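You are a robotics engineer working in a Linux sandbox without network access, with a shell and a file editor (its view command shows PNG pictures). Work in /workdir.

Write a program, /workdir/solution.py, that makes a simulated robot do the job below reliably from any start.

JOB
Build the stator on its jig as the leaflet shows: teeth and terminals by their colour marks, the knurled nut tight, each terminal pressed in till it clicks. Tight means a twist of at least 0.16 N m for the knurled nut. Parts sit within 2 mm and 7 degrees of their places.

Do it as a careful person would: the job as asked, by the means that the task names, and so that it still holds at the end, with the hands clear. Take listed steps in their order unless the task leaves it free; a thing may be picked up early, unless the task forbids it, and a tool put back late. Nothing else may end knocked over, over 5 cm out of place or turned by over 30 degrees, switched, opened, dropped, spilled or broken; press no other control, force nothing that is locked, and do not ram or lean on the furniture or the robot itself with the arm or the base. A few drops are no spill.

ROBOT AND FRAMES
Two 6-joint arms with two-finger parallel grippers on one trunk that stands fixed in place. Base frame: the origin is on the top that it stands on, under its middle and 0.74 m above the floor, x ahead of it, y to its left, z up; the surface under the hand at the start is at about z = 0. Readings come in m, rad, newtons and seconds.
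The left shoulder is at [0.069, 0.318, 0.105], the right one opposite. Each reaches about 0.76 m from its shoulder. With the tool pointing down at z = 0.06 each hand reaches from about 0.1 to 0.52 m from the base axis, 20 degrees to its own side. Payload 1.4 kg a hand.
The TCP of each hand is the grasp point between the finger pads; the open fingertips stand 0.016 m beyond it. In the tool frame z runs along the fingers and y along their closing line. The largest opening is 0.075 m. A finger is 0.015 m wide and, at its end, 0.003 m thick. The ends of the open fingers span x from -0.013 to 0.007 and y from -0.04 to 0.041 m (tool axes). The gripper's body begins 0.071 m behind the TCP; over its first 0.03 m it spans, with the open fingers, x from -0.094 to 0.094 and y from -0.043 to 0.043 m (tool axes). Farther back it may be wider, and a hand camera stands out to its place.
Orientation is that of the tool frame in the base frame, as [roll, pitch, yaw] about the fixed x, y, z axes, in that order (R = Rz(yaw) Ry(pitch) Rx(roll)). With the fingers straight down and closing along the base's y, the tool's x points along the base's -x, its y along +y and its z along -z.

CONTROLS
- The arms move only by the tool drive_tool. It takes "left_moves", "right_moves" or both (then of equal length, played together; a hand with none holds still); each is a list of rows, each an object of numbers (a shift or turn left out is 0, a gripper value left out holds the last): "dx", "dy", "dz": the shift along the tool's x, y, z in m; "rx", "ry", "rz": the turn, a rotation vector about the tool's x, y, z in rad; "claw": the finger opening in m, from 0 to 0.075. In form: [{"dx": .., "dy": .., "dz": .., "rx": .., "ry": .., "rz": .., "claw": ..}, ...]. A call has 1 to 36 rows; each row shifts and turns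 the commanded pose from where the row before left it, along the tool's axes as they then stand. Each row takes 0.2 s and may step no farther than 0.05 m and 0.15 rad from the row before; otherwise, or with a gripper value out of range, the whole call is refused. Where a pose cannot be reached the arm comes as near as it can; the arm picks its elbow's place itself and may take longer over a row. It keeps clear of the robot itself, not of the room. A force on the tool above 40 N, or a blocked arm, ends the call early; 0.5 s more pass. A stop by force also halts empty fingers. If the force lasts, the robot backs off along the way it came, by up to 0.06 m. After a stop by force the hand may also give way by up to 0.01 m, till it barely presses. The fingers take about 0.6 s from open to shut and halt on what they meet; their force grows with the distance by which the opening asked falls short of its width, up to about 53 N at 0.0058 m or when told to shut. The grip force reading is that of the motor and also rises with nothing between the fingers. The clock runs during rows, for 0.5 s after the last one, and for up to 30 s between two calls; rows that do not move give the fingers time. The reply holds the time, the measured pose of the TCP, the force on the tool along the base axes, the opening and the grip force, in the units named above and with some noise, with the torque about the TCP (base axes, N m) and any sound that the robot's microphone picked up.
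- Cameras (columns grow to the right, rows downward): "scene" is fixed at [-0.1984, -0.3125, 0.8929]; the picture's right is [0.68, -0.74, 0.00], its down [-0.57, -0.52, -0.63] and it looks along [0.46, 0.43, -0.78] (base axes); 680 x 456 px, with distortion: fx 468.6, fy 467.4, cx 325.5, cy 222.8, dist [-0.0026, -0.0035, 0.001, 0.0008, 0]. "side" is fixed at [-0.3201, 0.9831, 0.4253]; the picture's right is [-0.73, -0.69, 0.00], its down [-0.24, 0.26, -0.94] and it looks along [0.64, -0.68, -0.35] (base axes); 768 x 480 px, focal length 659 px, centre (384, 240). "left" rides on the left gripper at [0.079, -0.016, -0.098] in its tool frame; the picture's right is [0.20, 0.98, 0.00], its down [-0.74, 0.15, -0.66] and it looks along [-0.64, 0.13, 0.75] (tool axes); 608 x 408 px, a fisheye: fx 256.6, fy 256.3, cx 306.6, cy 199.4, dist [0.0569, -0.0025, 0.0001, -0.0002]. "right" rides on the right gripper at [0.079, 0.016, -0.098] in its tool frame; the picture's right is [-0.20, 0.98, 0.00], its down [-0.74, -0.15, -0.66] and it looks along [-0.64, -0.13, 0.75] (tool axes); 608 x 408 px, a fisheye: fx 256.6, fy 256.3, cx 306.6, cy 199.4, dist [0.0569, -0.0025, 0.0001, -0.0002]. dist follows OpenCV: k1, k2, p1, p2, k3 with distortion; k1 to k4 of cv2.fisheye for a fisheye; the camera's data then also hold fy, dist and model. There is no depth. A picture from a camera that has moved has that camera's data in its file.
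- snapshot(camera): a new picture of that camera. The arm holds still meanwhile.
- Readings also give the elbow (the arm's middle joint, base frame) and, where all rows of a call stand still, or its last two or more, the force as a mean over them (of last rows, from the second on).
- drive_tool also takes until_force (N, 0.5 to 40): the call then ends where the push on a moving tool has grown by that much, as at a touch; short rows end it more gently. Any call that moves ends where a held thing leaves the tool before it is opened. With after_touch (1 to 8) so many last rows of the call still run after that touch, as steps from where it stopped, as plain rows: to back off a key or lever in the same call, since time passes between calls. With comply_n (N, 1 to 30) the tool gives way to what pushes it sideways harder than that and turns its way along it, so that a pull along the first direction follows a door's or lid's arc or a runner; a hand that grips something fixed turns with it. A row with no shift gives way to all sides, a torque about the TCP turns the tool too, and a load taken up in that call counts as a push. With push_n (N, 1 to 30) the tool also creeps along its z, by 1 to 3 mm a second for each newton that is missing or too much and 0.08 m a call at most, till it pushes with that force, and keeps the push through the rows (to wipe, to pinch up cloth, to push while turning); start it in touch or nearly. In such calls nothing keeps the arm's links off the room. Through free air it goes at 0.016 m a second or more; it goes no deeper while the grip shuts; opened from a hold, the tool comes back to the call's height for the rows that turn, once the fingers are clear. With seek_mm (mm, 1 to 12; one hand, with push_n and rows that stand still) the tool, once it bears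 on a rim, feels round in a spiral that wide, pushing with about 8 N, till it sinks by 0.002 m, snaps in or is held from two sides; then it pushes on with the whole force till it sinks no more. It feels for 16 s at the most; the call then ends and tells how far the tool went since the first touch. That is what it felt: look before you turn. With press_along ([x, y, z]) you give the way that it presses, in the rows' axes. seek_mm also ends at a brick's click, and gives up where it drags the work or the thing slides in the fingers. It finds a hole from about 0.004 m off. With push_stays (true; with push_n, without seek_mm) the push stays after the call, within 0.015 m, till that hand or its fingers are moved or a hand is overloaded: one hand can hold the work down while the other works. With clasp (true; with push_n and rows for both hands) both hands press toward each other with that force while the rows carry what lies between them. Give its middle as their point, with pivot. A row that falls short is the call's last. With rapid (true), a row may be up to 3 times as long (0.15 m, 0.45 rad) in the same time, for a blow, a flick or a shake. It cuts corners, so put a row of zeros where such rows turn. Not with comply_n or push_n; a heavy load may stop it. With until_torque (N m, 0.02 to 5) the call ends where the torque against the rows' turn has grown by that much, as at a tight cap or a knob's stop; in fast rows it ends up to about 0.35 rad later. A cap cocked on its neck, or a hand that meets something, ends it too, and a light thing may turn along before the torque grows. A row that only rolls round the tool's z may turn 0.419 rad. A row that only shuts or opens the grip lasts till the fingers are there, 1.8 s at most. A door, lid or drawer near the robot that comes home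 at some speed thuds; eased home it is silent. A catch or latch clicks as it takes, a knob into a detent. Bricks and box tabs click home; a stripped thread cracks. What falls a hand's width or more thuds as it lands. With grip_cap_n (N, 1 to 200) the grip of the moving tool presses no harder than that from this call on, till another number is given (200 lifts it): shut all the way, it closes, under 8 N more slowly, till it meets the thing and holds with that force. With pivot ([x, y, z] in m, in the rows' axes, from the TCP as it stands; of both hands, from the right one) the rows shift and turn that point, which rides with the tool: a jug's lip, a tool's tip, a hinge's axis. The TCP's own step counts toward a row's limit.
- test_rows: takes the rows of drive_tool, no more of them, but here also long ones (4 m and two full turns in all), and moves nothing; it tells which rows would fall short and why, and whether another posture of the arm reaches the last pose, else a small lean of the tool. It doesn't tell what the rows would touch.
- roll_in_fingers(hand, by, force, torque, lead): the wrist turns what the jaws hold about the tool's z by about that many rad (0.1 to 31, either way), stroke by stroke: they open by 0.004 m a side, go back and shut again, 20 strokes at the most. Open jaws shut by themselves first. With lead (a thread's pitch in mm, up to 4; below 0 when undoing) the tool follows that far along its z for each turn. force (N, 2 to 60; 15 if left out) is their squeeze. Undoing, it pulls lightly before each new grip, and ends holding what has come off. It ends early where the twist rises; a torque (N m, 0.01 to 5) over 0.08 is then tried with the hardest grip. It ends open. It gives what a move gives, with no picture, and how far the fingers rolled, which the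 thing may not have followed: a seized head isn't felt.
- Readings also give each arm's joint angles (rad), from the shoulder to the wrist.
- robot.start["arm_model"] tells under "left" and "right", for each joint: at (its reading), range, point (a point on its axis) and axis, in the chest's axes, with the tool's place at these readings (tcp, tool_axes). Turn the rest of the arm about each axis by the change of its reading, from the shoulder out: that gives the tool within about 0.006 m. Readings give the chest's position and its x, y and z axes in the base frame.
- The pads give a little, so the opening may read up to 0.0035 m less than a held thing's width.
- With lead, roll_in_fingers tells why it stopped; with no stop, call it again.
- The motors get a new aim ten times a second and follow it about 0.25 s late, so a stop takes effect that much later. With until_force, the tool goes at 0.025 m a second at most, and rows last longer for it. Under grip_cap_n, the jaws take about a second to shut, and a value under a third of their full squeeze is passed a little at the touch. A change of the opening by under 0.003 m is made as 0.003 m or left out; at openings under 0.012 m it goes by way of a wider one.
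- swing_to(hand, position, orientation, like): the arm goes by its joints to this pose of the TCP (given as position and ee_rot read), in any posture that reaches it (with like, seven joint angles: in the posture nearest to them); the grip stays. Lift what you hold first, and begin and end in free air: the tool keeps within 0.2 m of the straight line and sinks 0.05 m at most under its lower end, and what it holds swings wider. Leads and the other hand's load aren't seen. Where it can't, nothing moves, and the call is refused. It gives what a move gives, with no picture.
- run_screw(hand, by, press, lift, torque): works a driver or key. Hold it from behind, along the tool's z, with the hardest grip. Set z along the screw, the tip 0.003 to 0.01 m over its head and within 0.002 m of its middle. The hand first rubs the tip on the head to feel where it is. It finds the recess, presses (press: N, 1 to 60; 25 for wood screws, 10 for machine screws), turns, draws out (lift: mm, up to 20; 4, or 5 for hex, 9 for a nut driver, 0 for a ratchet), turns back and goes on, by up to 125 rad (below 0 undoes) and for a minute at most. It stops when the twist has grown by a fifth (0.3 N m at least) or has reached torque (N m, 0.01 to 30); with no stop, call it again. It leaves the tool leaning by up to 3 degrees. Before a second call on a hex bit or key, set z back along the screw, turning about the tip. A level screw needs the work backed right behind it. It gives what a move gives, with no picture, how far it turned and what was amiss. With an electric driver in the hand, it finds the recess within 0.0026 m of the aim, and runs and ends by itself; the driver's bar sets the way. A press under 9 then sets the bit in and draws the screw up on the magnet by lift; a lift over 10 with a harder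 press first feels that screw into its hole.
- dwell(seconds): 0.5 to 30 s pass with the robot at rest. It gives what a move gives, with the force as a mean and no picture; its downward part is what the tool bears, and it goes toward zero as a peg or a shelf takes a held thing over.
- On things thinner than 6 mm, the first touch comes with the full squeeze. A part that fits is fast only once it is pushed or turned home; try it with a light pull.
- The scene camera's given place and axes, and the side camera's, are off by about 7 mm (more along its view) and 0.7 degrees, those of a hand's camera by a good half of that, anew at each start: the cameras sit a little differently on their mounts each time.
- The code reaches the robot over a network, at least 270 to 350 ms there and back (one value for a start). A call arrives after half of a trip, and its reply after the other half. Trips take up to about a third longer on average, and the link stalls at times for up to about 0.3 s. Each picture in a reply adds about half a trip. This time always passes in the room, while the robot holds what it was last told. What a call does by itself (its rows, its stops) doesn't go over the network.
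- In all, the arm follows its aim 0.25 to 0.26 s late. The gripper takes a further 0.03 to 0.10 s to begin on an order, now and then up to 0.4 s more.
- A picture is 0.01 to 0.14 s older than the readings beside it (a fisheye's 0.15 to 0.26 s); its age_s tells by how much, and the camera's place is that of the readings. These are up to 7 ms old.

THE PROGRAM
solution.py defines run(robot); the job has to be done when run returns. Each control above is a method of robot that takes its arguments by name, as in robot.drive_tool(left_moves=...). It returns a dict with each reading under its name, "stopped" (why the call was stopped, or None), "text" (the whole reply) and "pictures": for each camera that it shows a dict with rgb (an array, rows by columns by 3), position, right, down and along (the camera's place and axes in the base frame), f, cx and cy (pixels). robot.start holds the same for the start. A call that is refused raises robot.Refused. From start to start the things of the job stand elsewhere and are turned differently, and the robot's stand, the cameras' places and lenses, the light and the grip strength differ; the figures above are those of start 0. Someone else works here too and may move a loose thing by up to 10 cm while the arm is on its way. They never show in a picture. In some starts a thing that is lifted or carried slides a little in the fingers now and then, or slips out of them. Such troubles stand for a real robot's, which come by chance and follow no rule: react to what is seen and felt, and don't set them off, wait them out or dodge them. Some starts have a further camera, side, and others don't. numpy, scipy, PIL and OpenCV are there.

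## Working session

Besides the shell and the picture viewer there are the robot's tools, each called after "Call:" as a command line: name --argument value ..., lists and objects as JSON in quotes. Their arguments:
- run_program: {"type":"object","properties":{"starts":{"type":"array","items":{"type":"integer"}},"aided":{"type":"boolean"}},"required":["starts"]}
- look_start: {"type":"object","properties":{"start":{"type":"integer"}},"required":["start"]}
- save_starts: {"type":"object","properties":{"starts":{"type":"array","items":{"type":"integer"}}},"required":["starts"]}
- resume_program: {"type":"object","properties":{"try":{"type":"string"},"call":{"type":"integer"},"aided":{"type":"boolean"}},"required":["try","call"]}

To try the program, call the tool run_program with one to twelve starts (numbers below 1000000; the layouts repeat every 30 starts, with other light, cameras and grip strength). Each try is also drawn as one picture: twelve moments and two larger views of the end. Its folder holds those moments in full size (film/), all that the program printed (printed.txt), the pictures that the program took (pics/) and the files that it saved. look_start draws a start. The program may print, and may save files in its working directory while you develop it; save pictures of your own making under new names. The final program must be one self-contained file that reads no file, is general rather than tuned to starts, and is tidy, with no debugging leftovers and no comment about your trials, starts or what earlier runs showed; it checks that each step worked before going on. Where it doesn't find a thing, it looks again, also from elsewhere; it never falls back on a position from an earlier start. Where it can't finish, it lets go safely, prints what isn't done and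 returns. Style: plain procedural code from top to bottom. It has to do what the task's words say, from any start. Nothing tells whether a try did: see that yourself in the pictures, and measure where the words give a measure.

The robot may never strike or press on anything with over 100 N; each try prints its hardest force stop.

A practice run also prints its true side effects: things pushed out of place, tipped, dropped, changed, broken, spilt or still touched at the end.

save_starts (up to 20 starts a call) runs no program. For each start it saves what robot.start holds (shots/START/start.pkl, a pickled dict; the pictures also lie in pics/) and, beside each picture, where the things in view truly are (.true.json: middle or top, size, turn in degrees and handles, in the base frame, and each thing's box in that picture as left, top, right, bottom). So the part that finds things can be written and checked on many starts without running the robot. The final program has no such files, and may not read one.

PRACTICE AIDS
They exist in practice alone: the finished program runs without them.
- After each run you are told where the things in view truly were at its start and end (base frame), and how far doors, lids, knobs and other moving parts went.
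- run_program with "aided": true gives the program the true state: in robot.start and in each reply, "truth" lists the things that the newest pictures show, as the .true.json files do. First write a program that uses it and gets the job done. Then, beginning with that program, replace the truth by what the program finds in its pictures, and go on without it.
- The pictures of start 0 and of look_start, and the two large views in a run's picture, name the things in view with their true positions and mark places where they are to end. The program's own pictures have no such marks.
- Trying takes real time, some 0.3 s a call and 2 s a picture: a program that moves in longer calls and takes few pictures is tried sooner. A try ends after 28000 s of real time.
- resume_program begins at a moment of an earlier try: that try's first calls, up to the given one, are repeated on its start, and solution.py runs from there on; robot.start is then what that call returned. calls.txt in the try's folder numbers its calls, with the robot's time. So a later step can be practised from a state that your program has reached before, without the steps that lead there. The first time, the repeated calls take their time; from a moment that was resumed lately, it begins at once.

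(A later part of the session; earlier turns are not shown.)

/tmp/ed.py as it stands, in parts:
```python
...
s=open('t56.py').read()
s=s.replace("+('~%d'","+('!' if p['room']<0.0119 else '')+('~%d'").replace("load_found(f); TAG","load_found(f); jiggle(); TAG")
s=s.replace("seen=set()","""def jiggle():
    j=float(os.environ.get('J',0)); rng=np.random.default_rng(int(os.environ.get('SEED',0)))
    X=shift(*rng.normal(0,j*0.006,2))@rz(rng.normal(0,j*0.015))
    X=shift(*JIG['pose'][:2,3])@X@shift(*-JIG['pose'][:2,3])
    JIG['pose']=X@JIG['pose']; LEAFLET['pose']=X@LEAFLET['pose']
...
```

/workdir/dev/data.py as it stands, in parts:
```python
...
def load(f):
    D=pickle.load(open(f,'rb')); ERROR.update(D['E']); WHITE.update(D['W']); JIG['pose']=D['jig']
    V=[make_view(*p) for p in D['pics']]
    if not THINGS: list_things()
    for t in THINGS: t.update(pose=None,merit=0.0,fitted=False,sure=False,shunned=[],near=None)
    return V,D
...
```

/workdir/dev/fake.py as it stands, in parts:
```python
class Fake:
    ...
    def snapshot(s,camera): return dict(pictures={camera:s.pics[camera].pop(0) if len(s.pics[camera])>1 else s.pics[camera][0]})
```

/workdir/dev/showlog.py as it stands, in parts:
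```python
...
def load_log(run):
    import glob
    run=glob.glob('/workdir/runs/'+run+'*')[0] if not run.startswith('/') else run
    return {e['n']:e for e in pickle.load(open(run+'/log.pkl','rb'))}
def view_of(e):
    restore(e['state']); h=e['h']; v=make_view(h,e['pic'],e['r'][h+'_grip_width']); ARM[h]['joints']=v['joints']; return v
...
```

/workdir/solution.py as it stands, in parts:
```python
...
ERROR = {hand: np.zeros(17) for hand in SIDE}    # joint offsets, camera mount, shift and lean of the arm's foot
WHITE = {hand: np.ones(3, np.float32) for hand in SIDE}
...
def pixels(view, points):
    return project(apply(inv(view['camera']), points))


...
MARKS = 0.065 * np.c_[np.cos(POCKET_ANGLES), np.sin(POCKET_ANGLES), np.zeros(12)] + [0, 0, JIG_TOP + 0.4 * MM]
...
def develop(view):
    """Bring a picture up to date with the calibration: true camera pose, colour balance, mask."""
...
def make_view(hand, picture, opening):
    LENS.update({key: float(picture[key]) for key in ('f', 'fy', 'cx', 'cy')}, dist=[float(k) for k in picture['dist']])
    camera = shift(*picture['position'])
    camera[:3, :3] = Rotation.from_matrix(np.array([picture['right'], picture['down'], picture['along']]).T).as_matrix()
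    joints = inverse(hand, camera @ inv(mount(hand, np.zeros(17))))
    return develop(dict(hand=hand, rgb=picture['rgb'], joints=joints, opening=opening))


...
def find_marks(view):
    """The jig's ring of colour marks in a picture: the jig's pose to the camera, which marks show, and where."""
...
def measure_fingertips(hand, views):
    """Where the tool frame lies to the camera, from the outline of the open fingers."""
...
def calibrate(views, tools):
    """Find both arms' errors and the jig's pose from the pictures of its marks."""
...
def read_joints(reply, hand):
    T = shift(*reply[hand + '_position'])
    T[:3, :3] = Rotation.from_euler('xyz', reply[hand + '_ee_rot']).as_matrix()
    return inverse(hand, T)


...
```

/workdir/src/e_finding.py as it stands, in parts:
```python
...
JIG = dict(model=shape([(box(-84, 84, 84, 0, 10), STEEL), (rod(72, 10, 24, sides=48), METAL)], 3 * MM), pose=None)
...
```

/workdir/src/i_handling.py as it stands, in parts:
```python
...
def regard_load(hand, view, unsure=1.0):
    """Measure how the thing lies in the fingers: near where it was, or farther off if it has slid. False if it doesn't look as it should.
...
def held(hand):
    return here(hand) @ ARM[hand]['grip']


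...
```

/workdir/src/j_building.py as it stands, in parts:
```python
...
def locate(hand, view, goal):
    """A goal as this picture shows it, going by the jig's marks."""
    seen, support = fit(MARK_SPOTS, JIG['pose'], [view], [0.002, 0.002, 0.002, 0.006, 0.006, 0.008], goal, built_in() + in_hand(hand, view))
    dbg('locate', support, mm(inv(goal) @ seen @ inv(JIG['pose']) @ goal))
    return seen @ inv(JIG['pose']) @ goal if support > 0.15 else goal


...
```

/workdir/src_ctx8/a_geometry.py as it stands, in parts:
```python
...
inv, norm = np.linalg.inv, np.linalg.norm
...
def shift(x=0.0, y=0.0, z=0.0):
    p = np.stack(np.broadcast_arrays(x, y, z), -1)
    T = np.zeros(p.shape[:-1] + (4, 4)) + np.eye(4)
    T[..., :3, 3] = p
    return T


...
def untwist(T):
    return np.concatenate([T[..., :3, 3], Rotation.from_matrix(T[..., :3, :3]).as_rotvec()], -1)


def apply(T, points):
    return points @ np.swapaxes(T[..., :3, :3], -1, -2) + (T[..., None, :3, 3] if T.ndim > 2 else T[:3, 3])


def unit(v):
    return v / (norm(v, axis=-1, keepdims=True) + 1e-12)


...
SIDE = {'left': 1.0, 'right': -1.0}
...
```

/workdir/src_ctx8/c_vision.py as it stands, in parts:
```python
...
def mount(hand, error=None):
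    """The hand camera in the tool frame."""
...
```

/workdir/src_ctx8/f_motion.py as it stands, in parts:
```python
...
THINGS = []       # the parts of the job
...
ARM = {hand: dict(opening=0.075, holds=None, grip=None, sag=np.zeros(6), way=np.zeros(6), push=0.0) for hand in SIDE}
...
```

```bash
cd /workdir; cat > t62.py <<'EOF'
# collect pictures with a held tooth at the jig, with truth
exec(open('dev/showlog.py').read())
def dbg(*a): pass
out=[]
for run in sys.argv[1:]:
    L=load_log(run); rows=[]; seated=[]
    for n,e in L.items():
        T=e['truth']; T=T['things'] if isinstance(T,dict) else T
        S=e['state']
        if S['jig'] is None or not T: continue
        for t in T:
            if 'tooth' in t['name'] and t['centre'][2]==0.046 and t['tilt']==0 and abs(norm(np.array(t['centre'][:2])-S['jig'][:2,3])-0.04)<0.02:
                a=np.radians(round((t['yaw']-15)/30)*30+15); seated.append(np.array(t['centre'][:2])-0.0415*np.array([np.cos(a),np.sin(a)]))
        k=S['arm'][e['h']]['holds']
        if k is None or S['things'][k]['kind']!='tooth': continue
        v=view_of(e); P=v['tool']@ARM[e['h']]['grip']
        if norm(P[:2,3]-JIG['pose'][:2,3])>0.075 or P[2,2]<0.98: continue
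        c=[t for t in T if all(w in t['name'] for w in THINGS[k]['name'].split()) and t['centre'][2]>0.052]
        if len(c)==1: rows.append(dict(e,truth=c[0],run=run))
    J=np.median(seated,axis=0); print(run,len(rows),J)
    seen={}
    for r in rows:
        key=(sum(t['fitted'] for t in r['state']['things'])); seen[key]=seen.get(key,0)+1
        if seen[key]<=2: out.append(dict(r,J=J))
pickle.dump(out,open('data/held.pkl','wb')); print(len(out))
EOF
export OMP_NUM_THREADS=1 OPENBLAS_NUM_THREADS=1; cat dev/lib.py | head; python3 t62.py 034_start36 034_start31 034_start38 034_start40 032_start3 032_start4 032_start7 032_start8
cat > t63.py <<'EOF'
exec(open('dev/showlog.py').read())
def dbg(*a): pass
if len(sys.argv)>1: exec(open(sys.argv[1]).read())
R={}
for e in pickle.load(open('data/held.pkl','rb')):
    v=view_of(e); h=e['h']; t=ARM[h]['holds']
    regard_load(h,v,1.0); regard_load(h,v,1.0); P=v['tool']@ARM[h]['grip']; jig=locate(h,v,JIG['pose']@inv(JIG['pose'])@P)@inv(P)@JIG['pose']
    est=apply(inv(jig)@P,np.array([0.0025,0,0.03025])); tru=np.array(e['truth']['centre'])-np.r_[e['J'],0]
    err=(est-tru)*1e3; s=unit(apply(inv(jig)@P,np.array([0,0,0.03]))-(inv(jig)@v['camera'])[:3,3]); side=unit(np.cross(s,[0,0,1])); up=np.cross(side,s)
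    R.setdefault((e['run'][-7:],h,t['colour']),[]).append([err@s,err@side,err@up,np.degrees(np.arccos(-s[2]))])
A=[]
for k,r in sorted(R.items()):
    r=np.array(r); A.append(r); print(k,len(r),'along,side,up,angle',r.mean(0).round(1),'sd',r.std(0).round(1))
A=np.concatenate(A); print(A.mean(0),A.std(0))
EOF
python3 t63.py
```

```text
import glob as _g
for _f in sorted(_g.glob('/workdir/src/[a-z]_*.py'))+['/workdir/dev/parts.py','/workdir/dev/tools.py']: exec(compile(open(_f).read(),_f,'exec'))
034_start36 106 [ 0.2399 -0.2253]
034_start31 12 [0.2899 0.2251]
034_start38 19 [0.2901 0.0253]
034_start40 12 [0.2901 0.2249]
032_start3 12 [0.2899 0.0251]
032_start4 12 [ 0.2901 -0.1749]
032_start7 13 [ 0.2899 -0.1753]
032_start8 19 [0.2899 0.0249]
106
('_start3', 'left', 0) 2 along,side,up,angle [ 1.6 -0.4  0.5 42.4] sd [0.6 0.4 0.1 0.1]
('_start3', 'left', 1) 2 along,side,up,angle [ 0.3 -0.4  0.3 42.4] sd [0.7 0.6 0.1 0.1]
('_start3', 'left', 2) 3 along,side,up,angle [-2.4 -0.4 -0.1 44.5] sd [0.6 0.8 0.1 3.5]
('_start3', 'right', 0) 2 along,side,up,angle [ 2.1  0.1 -0.1 36.2] sd [0.8 0.7 0.1 0.3]
('_start3', 'right', 1) 2 along,side,up,angle [-0.2  0.1 -0.1 43.1] sd [0.4 1.1 0.2 0.2]
('_start3', 'right', 2) 1 along,side,up,angle [-2.4  1.1  0.  42.5] sd [0. 0. 0. 0.]
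('_start4', 'right', 0) 4 along,side,up,angle [ 1.   0.2  0.2 47.8] sd [0.7 0.8 0.1 6.3]
('_start4', 'right', 1) 4 along,side,up,angle [-0.1 -0.1  0.4 36.2] sd [0.2 0.8 0.2 6.3]
('_start4', 'right', 2) 4 along,side,up,angle [-1.4  0.1  0.  38.8] sd [0.7 0.5 0.3 3. ]
('_start7', 'right', 0) 5 along,side,up,angle [ 0.9  0.3  0.1 50.1] sd [0.5 0.7 0.1 8.8]
('_start7', 'right', 1) 4 along,side,up,angle [ 0.2  0.4 -0.4 42.8] sd [0.5 0.6 0.3 0.3]
('_start7', 'right', 2) 4 along,side,up,angle [-1.9  0.1 -0.3 41.7] sd [1.2 0.4 0.2 0.7]
('_start8', 'left', 0) 1 along,side,up,angle [ 1.1 -0.7  0.1 43.4] sd [0. 0. 0. 0.]
('_start8', 'left', 1) 4 along,side,up,angle [-0.1  0.4  0.2 44.9] sd [0.5 0.6 0.2 3.9]
('_start8', 'left', 2) 2 along,side,up,angle [-2.   0.1  0.7 38.9] sd [0.3 0.8 0.1 3.7]
('_start8', 'right', 0) 3 along,side,up,angle [ 1.2  0.4 -0.1 38.7] sd [0.5 0.8 0.1 3.5]
('_start8', 'right', 1) 2 along,side,up,angle [ 0.7  0.8 -0.1 41.6] sd [0.2 0.1 0.1 0.9]
('_start8', 'right', 2) 3 along,side,up,angle [-0.3  0.6 -0.1 43.5] sd [0.6 0.9 0.6 6.8]
('start31', 'left', 0) 4 along,side,up,angle [ 0.8 -0.2  0.4 39.3] sd [0.7 0.9 0.4 3. ]
('start31', 'left', 1) 3 along,side,up,angle [-0.2 -0.1  0.3 40.7] sd [0.4 0.4 0.3 0.6]
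('start31', 'left', 2) 4 along,side,up,angle [-2.4 -0.4  0.3 40.6] sd [0.6 0.5 0.2 0.8]
('start31', 'right', 1) 1 along,side,up,angle [-0.5 -0.7  0.6 57.8] sd [0. 0. 0. 0.]
('start36', 'right', 0) 6 along,side,up,angle [ 0.9 -0.1 -0.1 38.2] sd [0.4 0.4 0.2 4.4]
('start36', 'right', 1) 7 along,side,up,angle [ 0.6  0.4 -0.2 42.8] sd [0.4 0.8 0.3 9.2]
('start36', 'right', 2) 2 along,side,up,angle [-1.4 -0.1  0.4 40. ] sd [0.2 0.1 0.3 0.2]
('start38', 'left', 0) 2 along,side,up,angle [-0.8  0.3  0.6 38.9] sd [0.2 0.7 0.1 4. ]
('start38', 'left', 1) 4 along,side,up,angle [-0.6  0.4  0.2 45.8] sd [0.9 0.6 0.2 4.3]
('start38', 'left', 2) 3 along,side,up,angle [-2.7 -0.2  0.1 39.6] sd [0.8 0.2 0.1 3.3]
('start38', 'right', 0) 2 along,side,up,angle [ 0.7  0.3  0.5 41.7] sd [0.7 0.5 0.2 0.3]
('start38', 'right', 1) 2 along,side,up,angle [-0.5  0.5 -0.2 40.6] sd [0.3 0.2 0.1 0.8]
('start38', 'right', 2) 2 along,side,up,angle [-1.3  0.2  0.1 42.5] sd [0.6 0.8 0.2 7.9]
('start40', 'left', 0) 4 along,side,up,angle [ 0.4 -0.3  0.2 39.9] sd [0.6 0.4 0.2 3.2]
('start40', 'left', 1) 4 along,side,up,angle [-0.1 -0.2 -0.  41.5] sd [0.2 0.6 0.4 0.8]
('start40', 'left', 2) 4 along,side,up,angle [-2.1 -0.4  0.4 39.6] sd [0.4 0.7 0.3 3.7]
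[-0.2706  0.0728  0.1069 41.8583] [1.3595 0.7237 0.3643 5.7504]
```

```bash
cd /workdir; cat > t64.py <<'EOF'
exec(open('dev/showlog.py').read())
for run in sys.argv[1:]:
    L=load_log(run)
    for h in SIDE:
        D=[]
        for n,e in L.items():
            if e['h']!=h: continue
            p=e['pic']; C=shift(*p['position']); C[:3,:3]=Rotation.from_matrix(np.array([p['right'],p['down'],p['along']]).T).as_matrix()
            r=e['r']; T=shift(*r[h+'_position']); T[:3,:3]=Rotation.from_euler('xyz',r[h+'_ee_rot']).as_matrix()
            D.append(untwist(inv(T)@C@inv(mount(h,np.zeros(17)))))
        D=np.array(D)*1e3; print(run,h,len(D),np.median(D,0).round(1),'sd',D.std(0).round(1),p['f'],p['cx'],p['cy'],p['rgb'].shape)
print([k for k in p if k!='rgb'])
EOF
python3 t64.py 034_start36 034_start31 034_start38 034_start40 032_start3 032_start4
```

```text
034_start36 left 32 [-0.   0.  -0.1 -0.  -0.7 -1.9] sd [0.2 0.3 0.3 1.3 0.7 0.9] 256.6 306.6 199.4 (408, 608, 3)
034_start36 right 233 [ 2.   0.3  1.5  0.1 -0.5 -1.2] sd [0.4 0.4 0.2 0.8 0.8 0.8] 256.6 306.6 199.4 (408, 608, 3)
034_start31 left 191 [-0.3 -0.  -0.  -0.5 -0.7  0.1] sd [0.2 0.2 0.2 0.8 0.9 0.8] 256.6 306.6 199.4 (408, 608, 3)
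034_start31 right 111 [-0.   0.5  0.1 -0.1 -1.   0.4] sd [0.4 0.3 0.2 0.8 1.  0.8] 256.6 306.6 199.4 (408, 608, 3)
034_start38 left 106 [-0.  -0.1 -0.1 -0.2 -0.2  0.9] sd [0.3 0.4 0.2 1.2 1.3 0.7] 256.6 306.6 199.4 (408, 608, 3)
034_start38 right 150 [ 0.1 -0.1 -0.   0.  -0.9  1. ] sd [0.5 0.5 0.3 1.1 1.3 1.4] 256.6 306.6 199.4 (408, 608, 3)
034_start40 left 182 [-0.2 -0.2 -0.   0.1 -0.6  1.3] sd [0.3 0.3 0.2 1.1 0.8 0.9] 256.6 306.6 199.4 (408, 608, 3)
034_start40 right 42 [-0.1  0.2  0.4 -0.1 -0.6  1.7] sd [0.4 0.4 0.2 1.2 0.8 1.3] 256.6 306.6 199.4 (408, 608, 3)
032_start3 left 96 [-0.1 -0.1 -0.   0.1 -0.4 -0.6] sd [0.3 0.3 0.2 0.9 0.9 0.8] 256.6 306.6 199.4 (408, 608, 3)
032_start3 right 104 [-0.3  0.1  0.1  0.  -0.5 -0.2] sd [0.3 0.4 0.3 1.  0.8 0.8] 256.6 306.6 199.4 (408, 608, 3)
032_start4 left 23 [-0.5 -0.   0.3  0.1 -0.3 -0.8] sd [0.2 0.4 0.1 0.9 1.3 0.8] 256.6 306.6 199.4 (408, 608, 3)
032_start4 right 176 [-0.4  0.4  0.2 -0.2 -0.2 -0.4] sd [0.4 0.5 0.3 1.  0.9 0.9] 256.6 306.6 199.4 (408, 608, 3)
['position', 'right', 'down', 'along', 'f', 'cx', 'cy', 'fy', 'dist', 'model', 'age_s']
```

```bash
cd /workdir; cat > t65.py <<'EOF'
exec(open('dev/showlog.py').read())
def off(p,r,h):
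    C=shift(*p['position']); C[:3,:3]=Rotation.from_matrix(np.array([p['right'],p['down'],p['along']]).T).as_matrix()
    T=shift(*r[h+'_position']); T[:3,:3]=Rotation.from_euler('xyz',r[h+'_ee_rot']).as_matrix()
    return untwist(inv(T)@C@inv(mount(h,np.zeros(17))))*1e3,(C@inv(mount(h,np.zeros(17)))-T)[:3,3]*1e3
for n in range(30):
    f=f'shots/{n}/start.pkl'
    if os.path.exists(f):
        s=pickle.load(open(f,'rb')); print(n,*[off(s['pictures'][h],s,h)[0].round(1) for h in SIDE])
print(s['pictures']['left']['position'],s['pictures']['left']['right'],s['left_position'],s['left_ee_rot'])
L=load_log('034_start36')
for n,e in list(L.items())[:60]:
    if e['h']=='right': a,b=off(e['pic'],e['r'],'right'); print(n,a.round(1),b.round(1),np.round(e['r']['right_joint angles'],1))
EOF
python3 t65.py
```

```text
0 [-0.3 -0.2  0.1  2.1 -0.8  1.2] [ 0.4 -0.2  0.4  0.5 -1.6  1.4]
1 [-0.   0.  -0.1 -0.1 -1.5 -0.7] [-0.2 -0.4 -0.1 -0.2 -3.1  0. ]
2 [-0.   0.1  0.4 -1.7 -0.3 -0.4] [ 0.1 -0.6  0.1  0.1  1.2  0.7]
3 [-0.4 -0.3  0.  -0.2 -0.9 -0.9] [-0.2 -0.3  0.2  1.7 -1.8 -0.4]
4 [-0.3 -0.1  0.2  1.4  0.7 -1.7] [-0.7  0.6  0.3  1.1 -0.6 -0.5]
5 [-0.  -0.  -0.2 -2.4 -1.8  1.9] [-0.4 -0.2  0.1 -0.1 -1.1  1.3]
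6 [ 0.4 -0.1 -0.   1.   1.4 -0.9] [-0.  -0.6  0.3  1.3  0.7  0.4]
7 [-0.4 -0.3  0.1  0.5  0.5  0.8] [-0.7 -0.   0.   0.7 -0.2  1.2]
8 [-0.2  0.   0.3  0.2 -0.  -1.4] [-0.6  0.2 -0.1  0.1 -0.3 -0.2]
9 [ 0.1  0.2 -0.1 -1.1  0.1 -1.3] [-0.3 -0.3  0.1 -1.  -0.7 -2.2]
10 [-0.4 -0.5 -0.1 -0.2 -1.7 -3.2] [-0.6  0.  -0.   0.4 -1.6 -1.1]
11 [-0.3 -0.1  0.1 -0.6 -0.5 -0.1] [ 0.3 -0.1 -0.  -1.2 -0.7 -0.3]
12 [-0.5 -0.4  0.2  0.6 -2.5 -1.5] [-0.4  0.5 -0.2  0.1 -1.8  0. ]
13 [ 0.   0.2  0.3 -0.1  0.1 -1.7] [-0.4 -0.1  0.4  0.3  0.8 -1. ]
14 [ 0.   0.  -0.2  0.3 -0.1 -0.3] [-0.4 -0.4  0.3  1.2 -1.   0.7]
15 [-0.3  0.2 -0.  -1.4 -1.2  1.2] [-0.8  0.6  0.1 -0.6 -1.3  0.9]
16 [-0.1 -0.6 -0.   1.1  0.2  0.1] [-0.6  0.3  0.1  1.3 -0.9  1.6]
17 [-0.2  0.   0.1 -1.1 -0.5 -0. ] [-0.1 -0.5  0.   0.  -0.3  0.8]
18 [-0.2 -0.2  0.2 -0.6 -0.7 -0.5] [-0.8 -0.5  0.2  0.1  0.1  0.4]
19 [-0.2  0.2  0.1 -0.3 -1.1  3.1] [-0.2 -0.6  0.3 -0.  -0.7  2. ]
20 [-0.3 -0.1 -0.2 -1.2 -0.6 -1.3] [-0.8  0.8  0.  -0.7 -1.9 -0.8]
21 [-0.2  0.1  0.2  0.2 -0.1  0.2] [0.7 0.1 0.5 0.7 0.6 0.7]
22 [-0.   0.  -0.1  0.3  1.1  0.8] [ 0.1 -0.1  0.3  1.  -0.4  1.5]
23 [-1.3 -0.3  1.4  0.9  0.2 -1. ] [-0.3  0.5 -0.4  0.6 -1.5  0.9]
24 [-0.1 -0.1 -0.  -0.7  0.2 -0.8] [-0.3 -0.2 -0.1  0.1 -0.2 -0.6]
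25 [ 0.4 -0.   0.1 -1.1 -0.4 -1.1] [-0.1 -0.4  0.2  0.4 -1.4  0.6]
26 [-0.2 -0.5 -0.1  1.3 -1.9  0.3] [-0.7  0.   0.1  0.2 -0.6  1.5]
27 [-0.2 -0.2 -0.  -0.7 -0.5 -2.5] [-0.4  0.8  0.   1.5 -1.3 -1. ]
28 [ 0.  -0.4 -0.1  1.  -0.6  1. ] [ 0.  -0.6 -0.2  1.3 -0.5 -0.1]
29 [-0.4  0.2 -0.2 -0.1 -0.8 -1.3] [ 0.4  0.3  0.1 -1.3 -0.6  0.3]
[0.3199 0.2807 0.2186] [-0.2035  0.979  -0.0008] [0.3955, 0.2961, 0.1183] [-3.135, -0.028, 3.141]
24 [ 1.3 -0.2  1.7 -0.4 -0.2 -2.2] [-0.7  1.1 -1.7] [-1.1 -0.2  0.   1.9  1.5  1.6  0. ]
26 [ 2.3 -0.2  1.6  0.9  0.4 -0.5] [-2.3  0.5 -1.5] [-0.3 -0.2  0.   1.9  1.5  1.6 -0. ]
28 [ 1.9  0.2  1.6  0.7 -0.9 -1. ] [-1.8 -0.6 -1.6] [ 0.4 -0.2  0.   1.9  1.5  1.6  0. ]
30 [ 1.9  1.1  1.8  0.9  0.7 -2.5] [-1.7 -1.4 -1.8] [ 1.2 -0.2  0.   1.9  1.5  1.6 -0. ]
32 [ 2.2  0.9  1.4 -0.2  0.4 -1.4] [-1.6 -0.9 -1.9] [1.  0.  0.  1.4 1.4 1.6 0. ]
34 [ 2.   0.4  1.3  0.6 -0.1 -1.7] [-1.6 -0.1 -1.8] [0.3 0.1 0.  1.4 1.4 1.6 0. ]
36 [ 1.7 -0.1  1.5 -0.4 -0.4 -0.7] [-1.2  0.3 -1.9] [-0.3  0.   0.   1.4  1.4  1.6  0. ]
38 [ 1.4  0.1  1.6  0.5 -0.7 -1.3] [-0.4  0.7 -2. ] [-1.   0.   0.   1.4  1.4  1.6 -0. ]
56 [ 1.3  1.   1.8 -2.8 -0.9 -4.5] [ 0.  -0.3 -2.4] [-0.1 -0.2  0.   1.7  1.3  1.  -1.9]
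58 [ 1.3  1.3  1.2 -0.4 -1.5 -0.5] [-0.  -1.7 -1.3] [ 0.7 -0.   0.   1.3  1.4  1.8 -1.4]
60 [ 1.8  0.3  1.4  0.8 -0.2 -1.4] [-0.9 -1.1 -1.8] [ 0.7 -0.5  0.   2.1  1.3  1.7 -0.2]
62 [ 2.   0.   1.3  0.4 -0.8 -1.7] [-2.  -0.  -1.2] [1.1 0.3 0.  1.2 1.4 1.4 0.9]
64 [ 1.8 -0.3  1.2  2.5  0.8 -2.7] [-0.6  2.  -0.5] [-0.3 -0.3  0.   2.   1.1  0.8  1. ]
66 [ 1.1  0.   1.5  0.5 -0.3 -1.5] [ 0.7  0.9 -1.4] [ 0.1 -0.2  0.   1.7  1.4  1.7  1.9]
68 [ 1.6 -0.   0.9  0.4 -0.2 -0.5] [ 0.1  1.2 -1.4] [1.  0.1 0.  1.2 1.5 2.3 1.9]
70 [ 2.2  0.9  1.5 -1.9 -1.  -1.5] [-1.8 -0.7 -2. ] [ 1.5 -0.1  0.   2.1  1.   1.7  0.6]
74 [ 2.   0.6  1.2 -0.3  0.  -2.5] [-1.6 -0.8 -1.7] [ 1.5 -0.1  0.   2.1  0.9  1.7  0.7]
77 [ 2.   0.6  1.3  0.9 -0.3 -1.4] [-1.5 -0.8 -1.7] [ 1.5 -0.1  0.   2.   1.   1.7  0.7]
79 [ 1.7  0.5  1.3  0.1 -1.  -1.1] [-1.3 -0.7 -1.7] [ 0.1 -0.3  0.   2.1  1.1  1.4 -0.7]
89 [ 2.2  0.7  1.4 -0.7 -0.7 -1.1] [-1.7 -0.8 -2. ] [ 0.2 -0.3  0.   2.1  1.1  1.4 -0.6]
91 [ 1.   0.   1.7  0.9 -0.5 -0.8] [ 0.1  0.6 -1.9] [-0.   0.3  0.   1.6  1.3  1.8  1.7]
95 [ 0.8  0.1  1.6 -0.9 -0.2 -2.4] [ 0.1  0.4 -1.8] [-0.   0.3  0.   1.7  1.2  1.8  1.7]
98 [ 1.6  0.1  1.5  0.4  0.2 -0.8] [ 0.2  1.2 -1.9] [-0.   0.3  0.   1.6  1.3  1.8  1.7]
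100 [ 2.   0.2  1.4  1.2 -1.  -0.7] [-1.6 -0.4 -1.8] [ 0.7 -0.3  0.   2.1  1.1  1.7  0.4]
108 [ 2.2  0.4  1.8  0.4 -0.9 -0.7] [-1.7 -0.2 -2.3] [ 0.6 -0.3  0.   2.2  1.   1.7  0.3]
117 [ 2.4  0.3  1.5 -0.6 -1.6 -2.2] [-1.9 -0.4 -2.1] [ 0.6 -0.3  0.   2.1  1.1  1.7  0.3]
119 [ 2.4  0.5  1.3  1.1 -0.8 -1.4] [-1.9 -0.5 -1.9] [ 0.4  0.3  0.   1.6  1.   1.6 -0.1]
123 [ 2.2  0.7  1.5 -0.8 -1.1 -1. ] [-1.9 -0.3 -2. ] [ 0.4  0.3  0.   1.7  0.9  1.5 -0.1]
126 [ 2.1  0.7  1.4 -0.3 -0.2 -0.7] [-1.8 -0.3 -1.9] [ 0.4  0.3  0.   1.6  1.   1.6 -0.1]
128 [ 2.4  0.3  1.3  0.   0.  -1.1] [-2.  -0.4 -1.9] [ 0.1 -0.4  0.   2.2  1.1  1.5 -0.3]
139 [ 2.2  0.6  1.6 -0.7 -0.8 -1.3] [-1.7 -0.  -2.2] [ 0.2 -0.4  0.   2.2  1.1  1.6 -0.1]
141 [ 1.3  1.1  1.5 -0.3 -1.2 -1.6] [-0.  -1.6 -1.6] [ 1.7 -0.4  0.   2.2  1.2  1.5 -0.6]
144 [ 0.9  1.1  2.1 -0.   0.2 -0.8] [-0.4 -1.2 -2.2] [ 1.7 -0.4  0.   2.3  1.1  1.5 -0.6]
147 [ 1.5  1.8  1.5 -2.1 -0.6 -2.6] [-0.4 -2.2 -1.6] [ 1.7 -0.4  0.   2.3  1.2  1.5 -0.6]
149 [ 2.1  0.9  1.6  1.4 -0.  -0.7] [-2.1 -0.9 -1.6] [ 0.7 -0.2  0.   2.1  1.2  1.5 -0.1]
158 [ 2.2  0.7  1.6  0.1  0.  -0.9] [-2.  -1.1 -1.7] [ 0.6 -0.2  0.   2.1  1.2  1.5 -0.2]
166 [ 2.1  1.   1.7 -0.7 -0.1 -0.9] [-2.1 -0.8 -1.9] [ 0.6 -0.2  0.   2.1  1.2  1.5 -0.2]
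173 [ 2.1  0.8  1.4  0.4  0.7 -1.9] [-1.9 -1.  -1.5] [ 0.6 -0.2  0.   2.1  1.2  1.5 -0.2]
181 [ 2.3  0.7  1.4 -0.5  0.  -0.4] [-2.1 -1.2 -1.5] [ 0.6 -0.2  0.   2.1  1.2  1.5 -0.2]
189 [ 2.1  0.4  1.7  0.2 -1.7 -0.4] [-1.7 -1.2 -1.9] [ 0.6 -0.2  0.   2.1  1.2  1.5 -0.2]
199 [ 2.3  0.6  1.3  0.9  1.3 -0.5] [-1.9 -1.2 -1.5] [ 0.6 -0.3  0.   2.1  1.2  1.5 -0.2]
201 [ 1.3  0.   1.4  0.8 -2.1 -2.1] [-0.2  0.9 -1.8] [-1.4  0.2  0.   1.7  1.   1.6  0. ]
206 [ 1.2  0.   1.5 -1.  -1.6 -2. ] [-0.2  0.7 -1.8] [-1.4  0.2  0.   1.8  0.9  1.6  0. ]
209 [ 1.4 -0.   1.8 -0.5 -0.4 -1.9] [-0.2  0.9 -2.1] [-1.4  0.2  0.   1.7  1.   1.6  0. ]
211 [ 1.4 -0.2  1.5 -0.2 -0.9 -0.7] [-0.6  0.9 -1.8] [ 0.4 -0.   0.   1.9  1.3  1.8  1.6]
```

Call:
save_starts --starts '[36]'

```text
shots/36: start.pkl, pics/000_scene.true.json, pics/000_right.true.json, pics/000_left.true.json, pics/000_side.true.json
```

```bash
cd /workdir; cat > t66.py <<'EOF'
exec(open('dev/showlog.py').read())
for run in sys.argv[1:]:
    L=load_log(run); out=[]
    for mode in (0,1,2):
        for h in SIDE: ERROR[h]=np.zeros(17); WHITE[h]=np.ones(3,np.float32)
        V=[]
        for n,e in L.items():
            if e['state']['jig'] is not None: break
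            v=make_view(e['h'],e['pic'],0.075); h=e['h']
            q=read_joints(e['r'],h)
            if mode==1: v['joints']=q
            if mode==2:
                a=np.array(e['r'][h+'_joint angles']); v['joints']=a[[0,1,3,4,5,6]]
                if not V: print((v['joints']-q).round(3))
            develop(v); v['marks']=find_marks(v); V.append(v)
        tools={h:measure_fingertips(h,[v for v in V if v['hand']==h][:8])[0] for h in SIDE}
        jig,m=calibrate(V,tools); r={}
        for h in SIDE:
            g=np.concatenate([(pixels(develop(v),apply(jig,MARKS))-v['marks']['uv'])[v['marks']['shown']] for v in V if v['hand']==h and v['marks']]); r[h]=round(float(np.sqrt((g**2).mean())),2)
        out.append(r)
    print(run,out)
EOF
export OMP_NUM_THREADS=1 OPENBLAS_NUM_THREADS=1; python3 t66.py 034_start36 034_start31 032_start4 033_start23; cat > /tmp/s.py <<'EOF'
def run(robot):
    r=robot.snapshot(camera='right'); print({k:v for k,v in r.items() if k!='pictures'})
    for _ in range(3):
        r=robot.dwell(seconds=0.5); print(r['right_position'],r['right_ee_rot'],r['right_joint angles'])
        p=robot.snapshot(camera='right')['pictures']['right']; print('  ',p['position'],p['right'],p['down'])
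EOF
cp /tmp/s.py solution.py
```

```text
[ 0.001  0.001 -0.001  0.001 -0.     0.001]
034_start36 [{'left': 0.52, 'right': 0.39}, {'left': 0.45, 'right': 0.41}, {'left': 0.54, 'right': 0.47}]
[-0.002  0.    -0.     0.002  0.001 -0.002]
034_start31 [{'left': 0.41, 'right': 0.55}, {'left': 0.37, 'right': 0.55}, {'left': 0.42, 'right': 0.55}]
[ 0.001 -0.001 -0.    -0.002  0.001  0.001]
032_start4 [{'left': 0.5, 'right': 0.32}, {'left': 0.49, 'right': 0.37}, {'left': 0.48, 'right': 0.41}]
[-0.001  0.001 -0.    -0.     0.001 -0.001]
033_start23 [{'left': 0.41, 'right': 0.32}, {'left': 0.45, 'right': 0.37}, {'left': 0.47, 'right': 0.41}]
```

Call:
run_program --starts '[36]' --aided true

```text
start 36: the program ran to its end; ended at 6 s after 7 calls; force stops 0; side effects: none; picture: runs/036_start36/film.png
truly, at the start (base frame, m): red wound tooth middle [0.047, -0.15, 0.031], turned -142.0 degrees; red wound tooth middle [0.078, -0.046, 0.031], turned -45.0 degrees; yellow wound tooth middle [0.283, -0.674, 0.031], turned -180.0 degrees; yellow wound tooth middle [0.071, 0.171, 0.031], turned -129.0 degrees; blue wound tooth middle [0.069, -0.506, 0.031], turned -17.0 degrees; blue wound tooth middle [0.189, 0.165, 0.031], turned -47.0 degrees; red wound tooth middle [0.407, -0.314, 0.031], turned -12.0 degrees; red wound tooth middle [0.4, -0.146, 0.031], turned -63.0 degrees; yellow wound tooth middle [0.13, -0.134, 0.011], turned 12.0 degrees; yellow wound tooth middle [0.138, -0.646, 0.031], turned 7.0 degrees; blue wound tooth middle [0.362, -0.201, 0.011], turned -16.0 degrees; blue wound tooth middle [0.084, -0.556, 0.031], turned -66.0 degrees; stator sleeve middle [0.342, 0.193, 0.015], turned -164.0 degrees; centring mandrel middle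 [0.332, -0.049, 0.041], turned -177.0 degrees; connection board middle [0.376, -0.4, 0.008], turned -78.0 degrees; knurled nut middle [0.322, -0.53, 0.01], turned -81.0 degrees
truly, at the end (base frame, m): red wound tooth middle [0.047, -0.15, 0.031], turned -142.0 degrees; red wound tooth middle [0.078, -0.046, 0.031], turned -45.0 degrees; yellow wound tooth middle [0.283, -0.674, 0.031], turned -180.0 degrees; yellow wound tooth middle [0.071, 0.171, 0.031], turned -129.0 degrees; blue wound tooth middle [0.069, -0.506, 0.031], turned -17.0 degrees; blue wound tooth middle [0.189, 0.165, 0.031], turned -47.0 degrees; red wound tooth middle [0.407, -0.314, 0.031], turned -12.0 degrees; red wound tooth middle [0.4, -0.146, 0.031], turned -63.0 degrees; yellow wound tooth middle [0.13, -0.134, 0.011], turned 12.0 degrees; yellow wound tooth middle [0.138, -0.646, 0.031], turned 7.0 degrees; blue wound tooth middle [0.362, -0.201, 0.011], turned -16.0 degrees; blue wound tooth middle [0.084, -0.556, 0.031], turned -66.0 degrees; stator sleeve middle [0.342, 0.193, 0.015], turned -164.0 degrees; centring mandrel middle [0.332, -0.049, 0.041], turned -177.0 degrees; connection board middle [0.376, -0.4, 0.008], turned -78.0 degrees; knurled nut middle [0.322, -0.53, 0.01], turned -81.0 degrees
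026, 0.061], 'yaw': -180.0, 'tilt': 0, 'foot_top_z': [0.0, 0.061]}, {'name': 'yellow wound tooth', 'centre': [0.071, 0.171, 0.031], 'size': [0.022, 0.026, 0.061], 'yaw': -129.0, 'tilt': 0, 'foot_top_z': [0.0, 0.061]}, {'name': 'blue wound tooth', 'centre': [0.069, -0.506, 0.031], 'size': [0.022, 0.026, 0.061], 'yaw': -17.0, 'tilt': 0, 'foot_top_z': [0.0, 0.061]}, {'name': 'blue wound tooth', 'centre': [0.189, 0.165, 0.031], 'size': [0.022, 0.026, 0.061], 'yaw': -47.0, 'tilt': 0, 'foot_top_z': [0.0, 0.061]}, {'name': 'red wound tooth', 'centre': [0.407, -0.314, 0.031], 'size': [0.022, 0.026, 0.061], 'yaw': -12.0, 'tilt': 0, 'foot_top_z': [0.0, 0.061]}, {'name': 'red wound tooth', 'centre': [0.4, -0.146, 0.031], 'size': [0.022, 0.026, 0.061], 'yaw': -63.0, 'tilt': 0, 'foot_top_z': [0.0, 0.061]}, {'name': 'yellow wound tooth', 'centre': [0.13, -0.134, 0.011], 'size': [0.022, 0.026, 0.061], 'yaw': 12.0, 'tilt': 90, 'foot_top_z': [0.0, 0.022]}, {'name': 'yellow wound tooth', 'centre': [0.138, -0.646, 0.031], 'size': [0.022, 0.026, 0.061], 'yaw': 7.0, 'tilt': 0, 'foot_top_z': [0.0, 0.061]}, {'name': 'blue wound tooth', 'centre': [0.362, -0.201, 0.011], 'size': [0.022, 0.026, 0.061], 'yaw': -16.0, 'tilt': 90, 'foot_top_z': [0.0, 0.022]}, {'name': 'blue wound tooth', 'centre': [0.084, -0.556, 0.031], 'size': [0.022, 0.026, 0.061], 'yaw': -66.0, 'tilt': 0, 'foot_top_z': [0.0, 0.061]}, {'name': 'stator sleeve', 'centre': [0.342, 0.193, 0.015], 'size': [0.172, 0.118, 0.03], 'yaw': -164.0, 'tilt': 0, 'foot_top_z': [0.0, 0.03]}, {'name': 'centring mandrel', 'centre': [0.332, -0.049, 0.041], 'size': [0.059, 0.059, 0.083], 'yaw': -177.0, 'tilt': 0, 'foot_top_z': [0.0, 0.083]}, {'name': 'connection board', 'centre': [0.376, -0.4, 0.008], 'size': [0.094, 0.094, 0.015], 'yaw': -78.0, 'tilt':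 0, 'foot_top_z': [0.0, 0.015]}, {'name': 'knurled nut', 'centre': [0.322, -0.53, 0.01], 'size': [0.03, 0.03, 0.02], 'yaw': -81.0, 'tilt': 0, 'foot_top_z': [0.0, 0.02]}]}
[0.3979, -0.2961, 0.1244] [3.137, -0.019, -3.141] [0.007, 0.45, 0.0, 1.278, 1.433, 1.566, 0.007]
   [ 0.3189 -0.2805  0.2222] [0.2015 0.9795 0.0015] [ 0.7511 -0.1555  0.6416]
[0.3979, -0.2961, 0.1244] [3.137, -0.019, -3.141] [0.007, 0.45, 0.0, 1.278, 1.433, 1.566, 0.007]
   [ 0.3189 -0.2805  0.2222] [0.2015 0.9795 0.0015] [ 0.7511 -0.1555  0.6416]
[0.3979, -0.2961, 0.1244] [3.137, -0.019, -3.141] [0.007, 0.45, 0.0, 1.278, 1.433, 1.566, 0.007]
   [ 0.3189 -0.2805  0.2222] [0.2015 0.9795 0.0015] [ 0.7511 -0.1555  0.6416]
```

```bash
cd /workdir; head -c 1200 runs/036_start36/printed.txt; echo; grep -n "MISHAP" runs/034_start{31,38,40}/debug.txt | cut -c1-120; sed -n '/PLAN .* nut/,$p' runs/034_start31/debug.txt | grep -v "travel\|home" | cut -c1-200 | head -70
```

```text
{'stopped': None, 'text': 'taken', 'taken': '', 'truth': [{'name': 'red wound tooth', 'centre': [0.047, -0.15, 0.031], 'size': [0.022, 0.026, 0.061], 'yaw': -142.0, 'tilt': 0, 'foot_top_z': [0.0, 0.061]}, {'name': 'red wound tooth', 'centre': [0.078, -0.046, 0.031], 'size': [0.022, 0.026, 0.061], 'yaw': -45.0, 'tilt': 0, 'foot_top_z': [0.0, 0.061]}, {'name': 'yellow wound tooth', 'centre': [0.283, -0.674, 0.031], 'size': [0.022, 0.026, 0.061], 'yaw': -180.0, 'tilt': 0, 'foot_top_z': [0.0, 0.061]}, {'name': 'yellow wound tooth', 'centre': [0.071, 0.171, 0.031], 'size': [0.022, 0.026, 0.061], 'yaw': -129.0, 'tilt': 0, 'foot_top_z': [0.0, 0.061]}, {'name': 'blue wound tooth', 'centre': [0.069, -0.506, 0.031], 'size': [0.022, 0.026, 0.061], 'yaw': -17.0, 'tilt': 0, 'foot_top_z': [0.0, 0.061]}, {'name': 'blue wound tooth', 'centre': [0.189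, 0.165, 0.031], 'size': [0.022, 0.026, 0.061], 'yaw': -47.0, 'tilt': 0, 'foot_top_z': [0.0, 0.061]}, {'name': 'red wound tooth', 'centre': [0.407, -0.314, 0.031], 'size': [0.022, 0.026, 0.061], 'yaw': -12.0, 'tilt': 0, 'foot_top_z': [0.0, 0.061]}, {'name': 'red wound tooth', 'centre': [0.4, -0.146, 0.031], 'size': [0.022, 0.026, 0.061], 'yaw': -63.0, 
runs/034_start31/debug.txt:117:[147] MISHAP the fingers missed the red tooth
runs/034_start31/debug.txt:348:[386] MISHAP the fingers missed the blue tooth
runs/034_start31/debug.txt:497:[538] MISHAP the nut has slipped out of the fingers
runs/034_start31/debug.txt:512:[556] MISHAP the nut isn't where it was seen
runs/034_start31/debug.txt:528:[574] MISHAP the nut isn't where it was seen
runs/034_start31/debug.txt:566:[611] MISHAP the nut doesn't sit in its place
runs/034_start31/debug.txt:586:[644] MISHAP no nut is to be seen
runs/034_start31/debug.txt:607:[678] MISHAP no nut is to be seen
runs/034_start31/debug.txt:630:[714] MISHAP no nut is to be seen
runs/034_start31/debug.txt:651:[748] MISHAP no nut is to be seen
runs/034_start31/debug.txt:672:[782] MISHAP no nut is to be seen
runs/034_start31/debug.txt:693:[816] MISHAP no nut is to be seen
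runs/034_start31/debug.txt:716:[852] MISHAP no nut is to be seen
runs/034_start31/debug.txt:737:[886] MISHAP no nut is to be seen
runs/034_start31/debug.txt:758:[920] MISHAP no nut is to be seen
runs/034_start38/debug.txt:252:[289] MISHAP the yellow tooth isn't where it was seen
runs/034_start38/debug.txt:439:[486] MISHAP the fingers missed the blue tooth
runs/034_start38/debug.txt:443:[489] MISHAP the blue tooth isn't where it was seen
runs/034_start38/debug.txt:693:[773] MISHAP the left hand doesn't get to its place
runs/034_start38/debug.txt:702:[777] MISHAP the left hand doesn't get to its place
runs/034_start38/debug.txt:711:[781] MISHAP the left hand doesn't get to its place
runs/034_start38/debug.txt:726:[793] MISHAP the blue terminal has slipped out of the fingers
runs/034_start38/debug.txt:982:[1051] MISHAP the red terminal doesn't go in
runs/034_start38/debug.txt:999:[1071] MISHAP the red terminal isn't where it was seen
runs/034_start40/debug.txt:139:[170] MISHAP the fingers missed the red tooth
runs/034_start40/debug.txt:153:[181] MISHAP the left hand doesn't get to its place
runs/034_start40/debug.txt:441:[489] MISHAP the mandrel isn't where it was seen
[505] PLAN right nut [ 0.358 -0.131  0.01 ] up 15 2.2  [ 0.16  -0.103  0.   ]
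[508] inspect nut 0.759 0.983 (-1.6 0.2 1.6 | 0.0 0.0 0.8) T[0.37,-0.137,0.01]-148/0
[513] inspect nut 0.767 0.987 (0.2 -0.4 0.3 | 0.0 0.0 0.1) T[0.37,-0.137,0.01]-148/0
[513] grip off (-0.8 -1.2 0.3 | -0.0 -0.1 -0.1)
[514] shut 0.029 0.029 58.5
[516] load 0 [0.77 0.78] [0.99 0.99] (0.5 -0.2 -0.6 | 0.0 1.5 -0.0)
[518] load 0 [0.91 0.9 ] [0.98 0.98] (0.3 -0.1 -0.2 | 0.1 -0.3 -0.0)
[520] down 0.0 [-0.0002  0.0006  0.0011] [-0.4, -0.2, 1.3]
[521] down 0.003 [-0.0004  0.0008  0.0008] [-0.1, 0.1, 6.6]
[526] inspect nut 0.782 0.985 (-1.1 0.7 0.9 | -0.0 0.0 0.6) T[0.172,-0.104,0.01]157/0
[526] PLAN left nut [ 0.159 -0.101  0.012] up 10 1.1  FINAL
[529] inspect nut 0.674 0.986 (1.1 2.0 3.3 | 0.0 -0.0 2.5) T[0.172,-0.104,0.01]157/0
[534] inspect nut 0.499 0.985 (0.4 -0.2 0.1 | 0.0 0.0 0.6) T[0.172,-0.104,0.01]157/0
[534] grip off (-0.3 0.1 0.2 | -0.1 0.2 -0.3)
[535] shut 0.029 0.029 58.6
[537] load 0 [0.55 0.54] [0.99 0.99] (0.5 -0.3 0.7 | 0.5 0.3 -0.0)
[538]   call drive_tool left {} t 988.2 F [0.3, 1.2, -0.4] w 0.0 {'stopped': 'stopped in row 4 (left hand): the held thing left the tool; the commanded pose is now the measured one', 'stopped in row 4
[538] MISHAP the nut has slipped out of the fingers
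[549] search [('nut', array([ 0.141, -0.117,  0.011]), np.float64(0.59))]
[549] PLAN left nut [ 0.141 -0.117  0.011] up 10 1.1  FINAL
[552] inspect nut 0.207 0.55 (8.7 4.6 2.0 | -0.0 0.0 -1.5) T[0.156,-0.118,0.015]120/90
[556] inspect nut 0.151 0.511 (-1.9 -2.3 1.0 | -0.0 -0.0 -0.1) T[0.156,-0.118,0.015]120/90
[556] MISHAP the nut isn't where it was seen
[566] search [('nut', array([ 0.137, -0.117,  0.012]), np.float64(0.52))]
[566] PLAN left nut [ 0.137 -0.117  0.012] up 8 1.1  FINAL
[569] inspect nut 0.224 0.6 (6.3 -0.4 -0.7 | -0.0 0.0 0.4) T[0.156,-0.118,0.015]120/90
[574] inspect nut 0.165 0.49 (-1.7 -1.6 1.2 | -0.0 0.0 -0.7) T[0.156,-0.118,0.015]120/90
[574] MISHAP the nut isn't where it was seen
[584] search [('nut', array([ 0.137, -0.116,  0.01 ]), np.float64(0.57))]
[584] PLAN left nut [ 0.137 -0.116  0.01 ] up 0 1.1  FINAL
[587] inspect nut 0.227 0.903 (8.2 1.6 1.5 | 0.0 0.0 0.2) T[0.156,-0.118,0.015]120/90
[592] inspect nut 0.205 0.937 (-0.6 -0.8 0.8 | 0.0 -0.0 -0.8) T[0.156,-0.118,0.015]120/90
[592] grip off (0.7 -0.7 -0.2 | -0.3 0.2 0.8)
[593] shut 0.03 0.029 58.9
[595] load 0 [0.26 0.23] [0.94 0.92] (0.2 -0.2 0.5 | -0.0 -0.5 -0.0)
[597] load 0 [0.29 0.28] [0.82 0.82] (-0.3 0.2 0.7 | 0.0 -0.2 0.0)
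[597] locate 0.728 (-0.1 0.6 2.1 | 0.0 0.1 0.3)
[597] board 0.552 (0.2 0.8 1.1 | -0.0 0.0 -0.3) mandrel[0.29, 0.226, 0.065]-24/0 board[0.29, 0.226, 0.084]-90/0 nut[0.292, 0.228, 0.143]136/90
[599] load 0 [0.21 0.21] [0.83 0.84] (0.0 -0.1 -0.1 | 0.0 -0.1 -0.0)
[599] locate 0.75 (0.0 0.4 2.1 | 0.0 0.0 0.2)
[599] board 0.556 (0.3 0.8 0.8 | -0.0 0.0 -0.3) mandrel[0.29, 0.226, 0.065]-24/0 board[0.29, 0.226, 0.084]-90/0 nut[0.288, 0.226, 0.142]137/89
[603]    rim (-0.6 0.4 -2.4 | 0.8 2.3 -0.0) [1.3, -0.4, -0.2]
[604]    at -3.5 (0.5 0.5 2.9 | -0.2 -1.2 0.1) [1.0, -1.2, 3.8]
[609] locate 0.799 (0.3 1.0 2.0 | -0.0 0.0 0.2)
[609] board 0.586 (0.0 0.5 0.6 | 0.0 0.0 0.5) mandrel[0.29, 0.226, 0.065]-24/0 board[0.29, 0.226, 0.084]-89/0 nut[0.109, 0.295, 0.015]44/90
[609] SITS nut 0.017 0.043 2003.223 (-0.1 1.3 0.9 | -0.5 -0.0 -0.0) T[0.109,0.295,0.015]44/90
[611] locate 0.775 (-0.4 0.7 1.6 | 0.0 0.0 0.2)
[611] board 0.596 (0.0 0.4 0.4 | -0.0 -0.0 0.5) mandrel[0.29, 0.226, 0.065]-24/0 board[0.29, 0.226, 0.084]-89/0 nut[0.109, 0.295, 0.015]44/90
[611] SITS nut 0.027 0.024 1564.502 (-0.2 1.6 0.4 | -0.6 -0.1 -0.0) T[0.109,0.295,0.015]44/90
[611] MISHAP the nut doesn't sit in its place
[619] search [('nut', False, np.float64(0.57))]
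[644] search [('nut', False, np.float64(0.57))]
[644] MISHAP no nut is to be seen
[653] search [('nut', False, np.float64(0.57))]
[678] search [('nut', False, np.float64(0.57))]
[678] MISHAP no nut is to be seen
[688] search [('nut', False, np.float64(0.57))]
[714] search [('nut', False, np.float64(0.57))]
[714] MISHAP no nut is to be seen
[723] search [('nut', False, np.float64(0.57))]
[748] search [('nut', False, np.float64(0.57))]
[748] MISHAP no nut is to be seen
[757] search [('nut', False, np.float64(0.57))]
[782] search [('nut', False, np.float64(0.57))]
[782] MISHAP no nut is to be seen
[791] search [('nut', False, np.float64(0.57))]
[816] search [('nut', False, np.float64(0.57))]
[816] MISHAP no nut is to be seen
[826] search [('nut', False, np.float64(0.57))]
[852] search [('nut', False, np.float64(0.57))]
```

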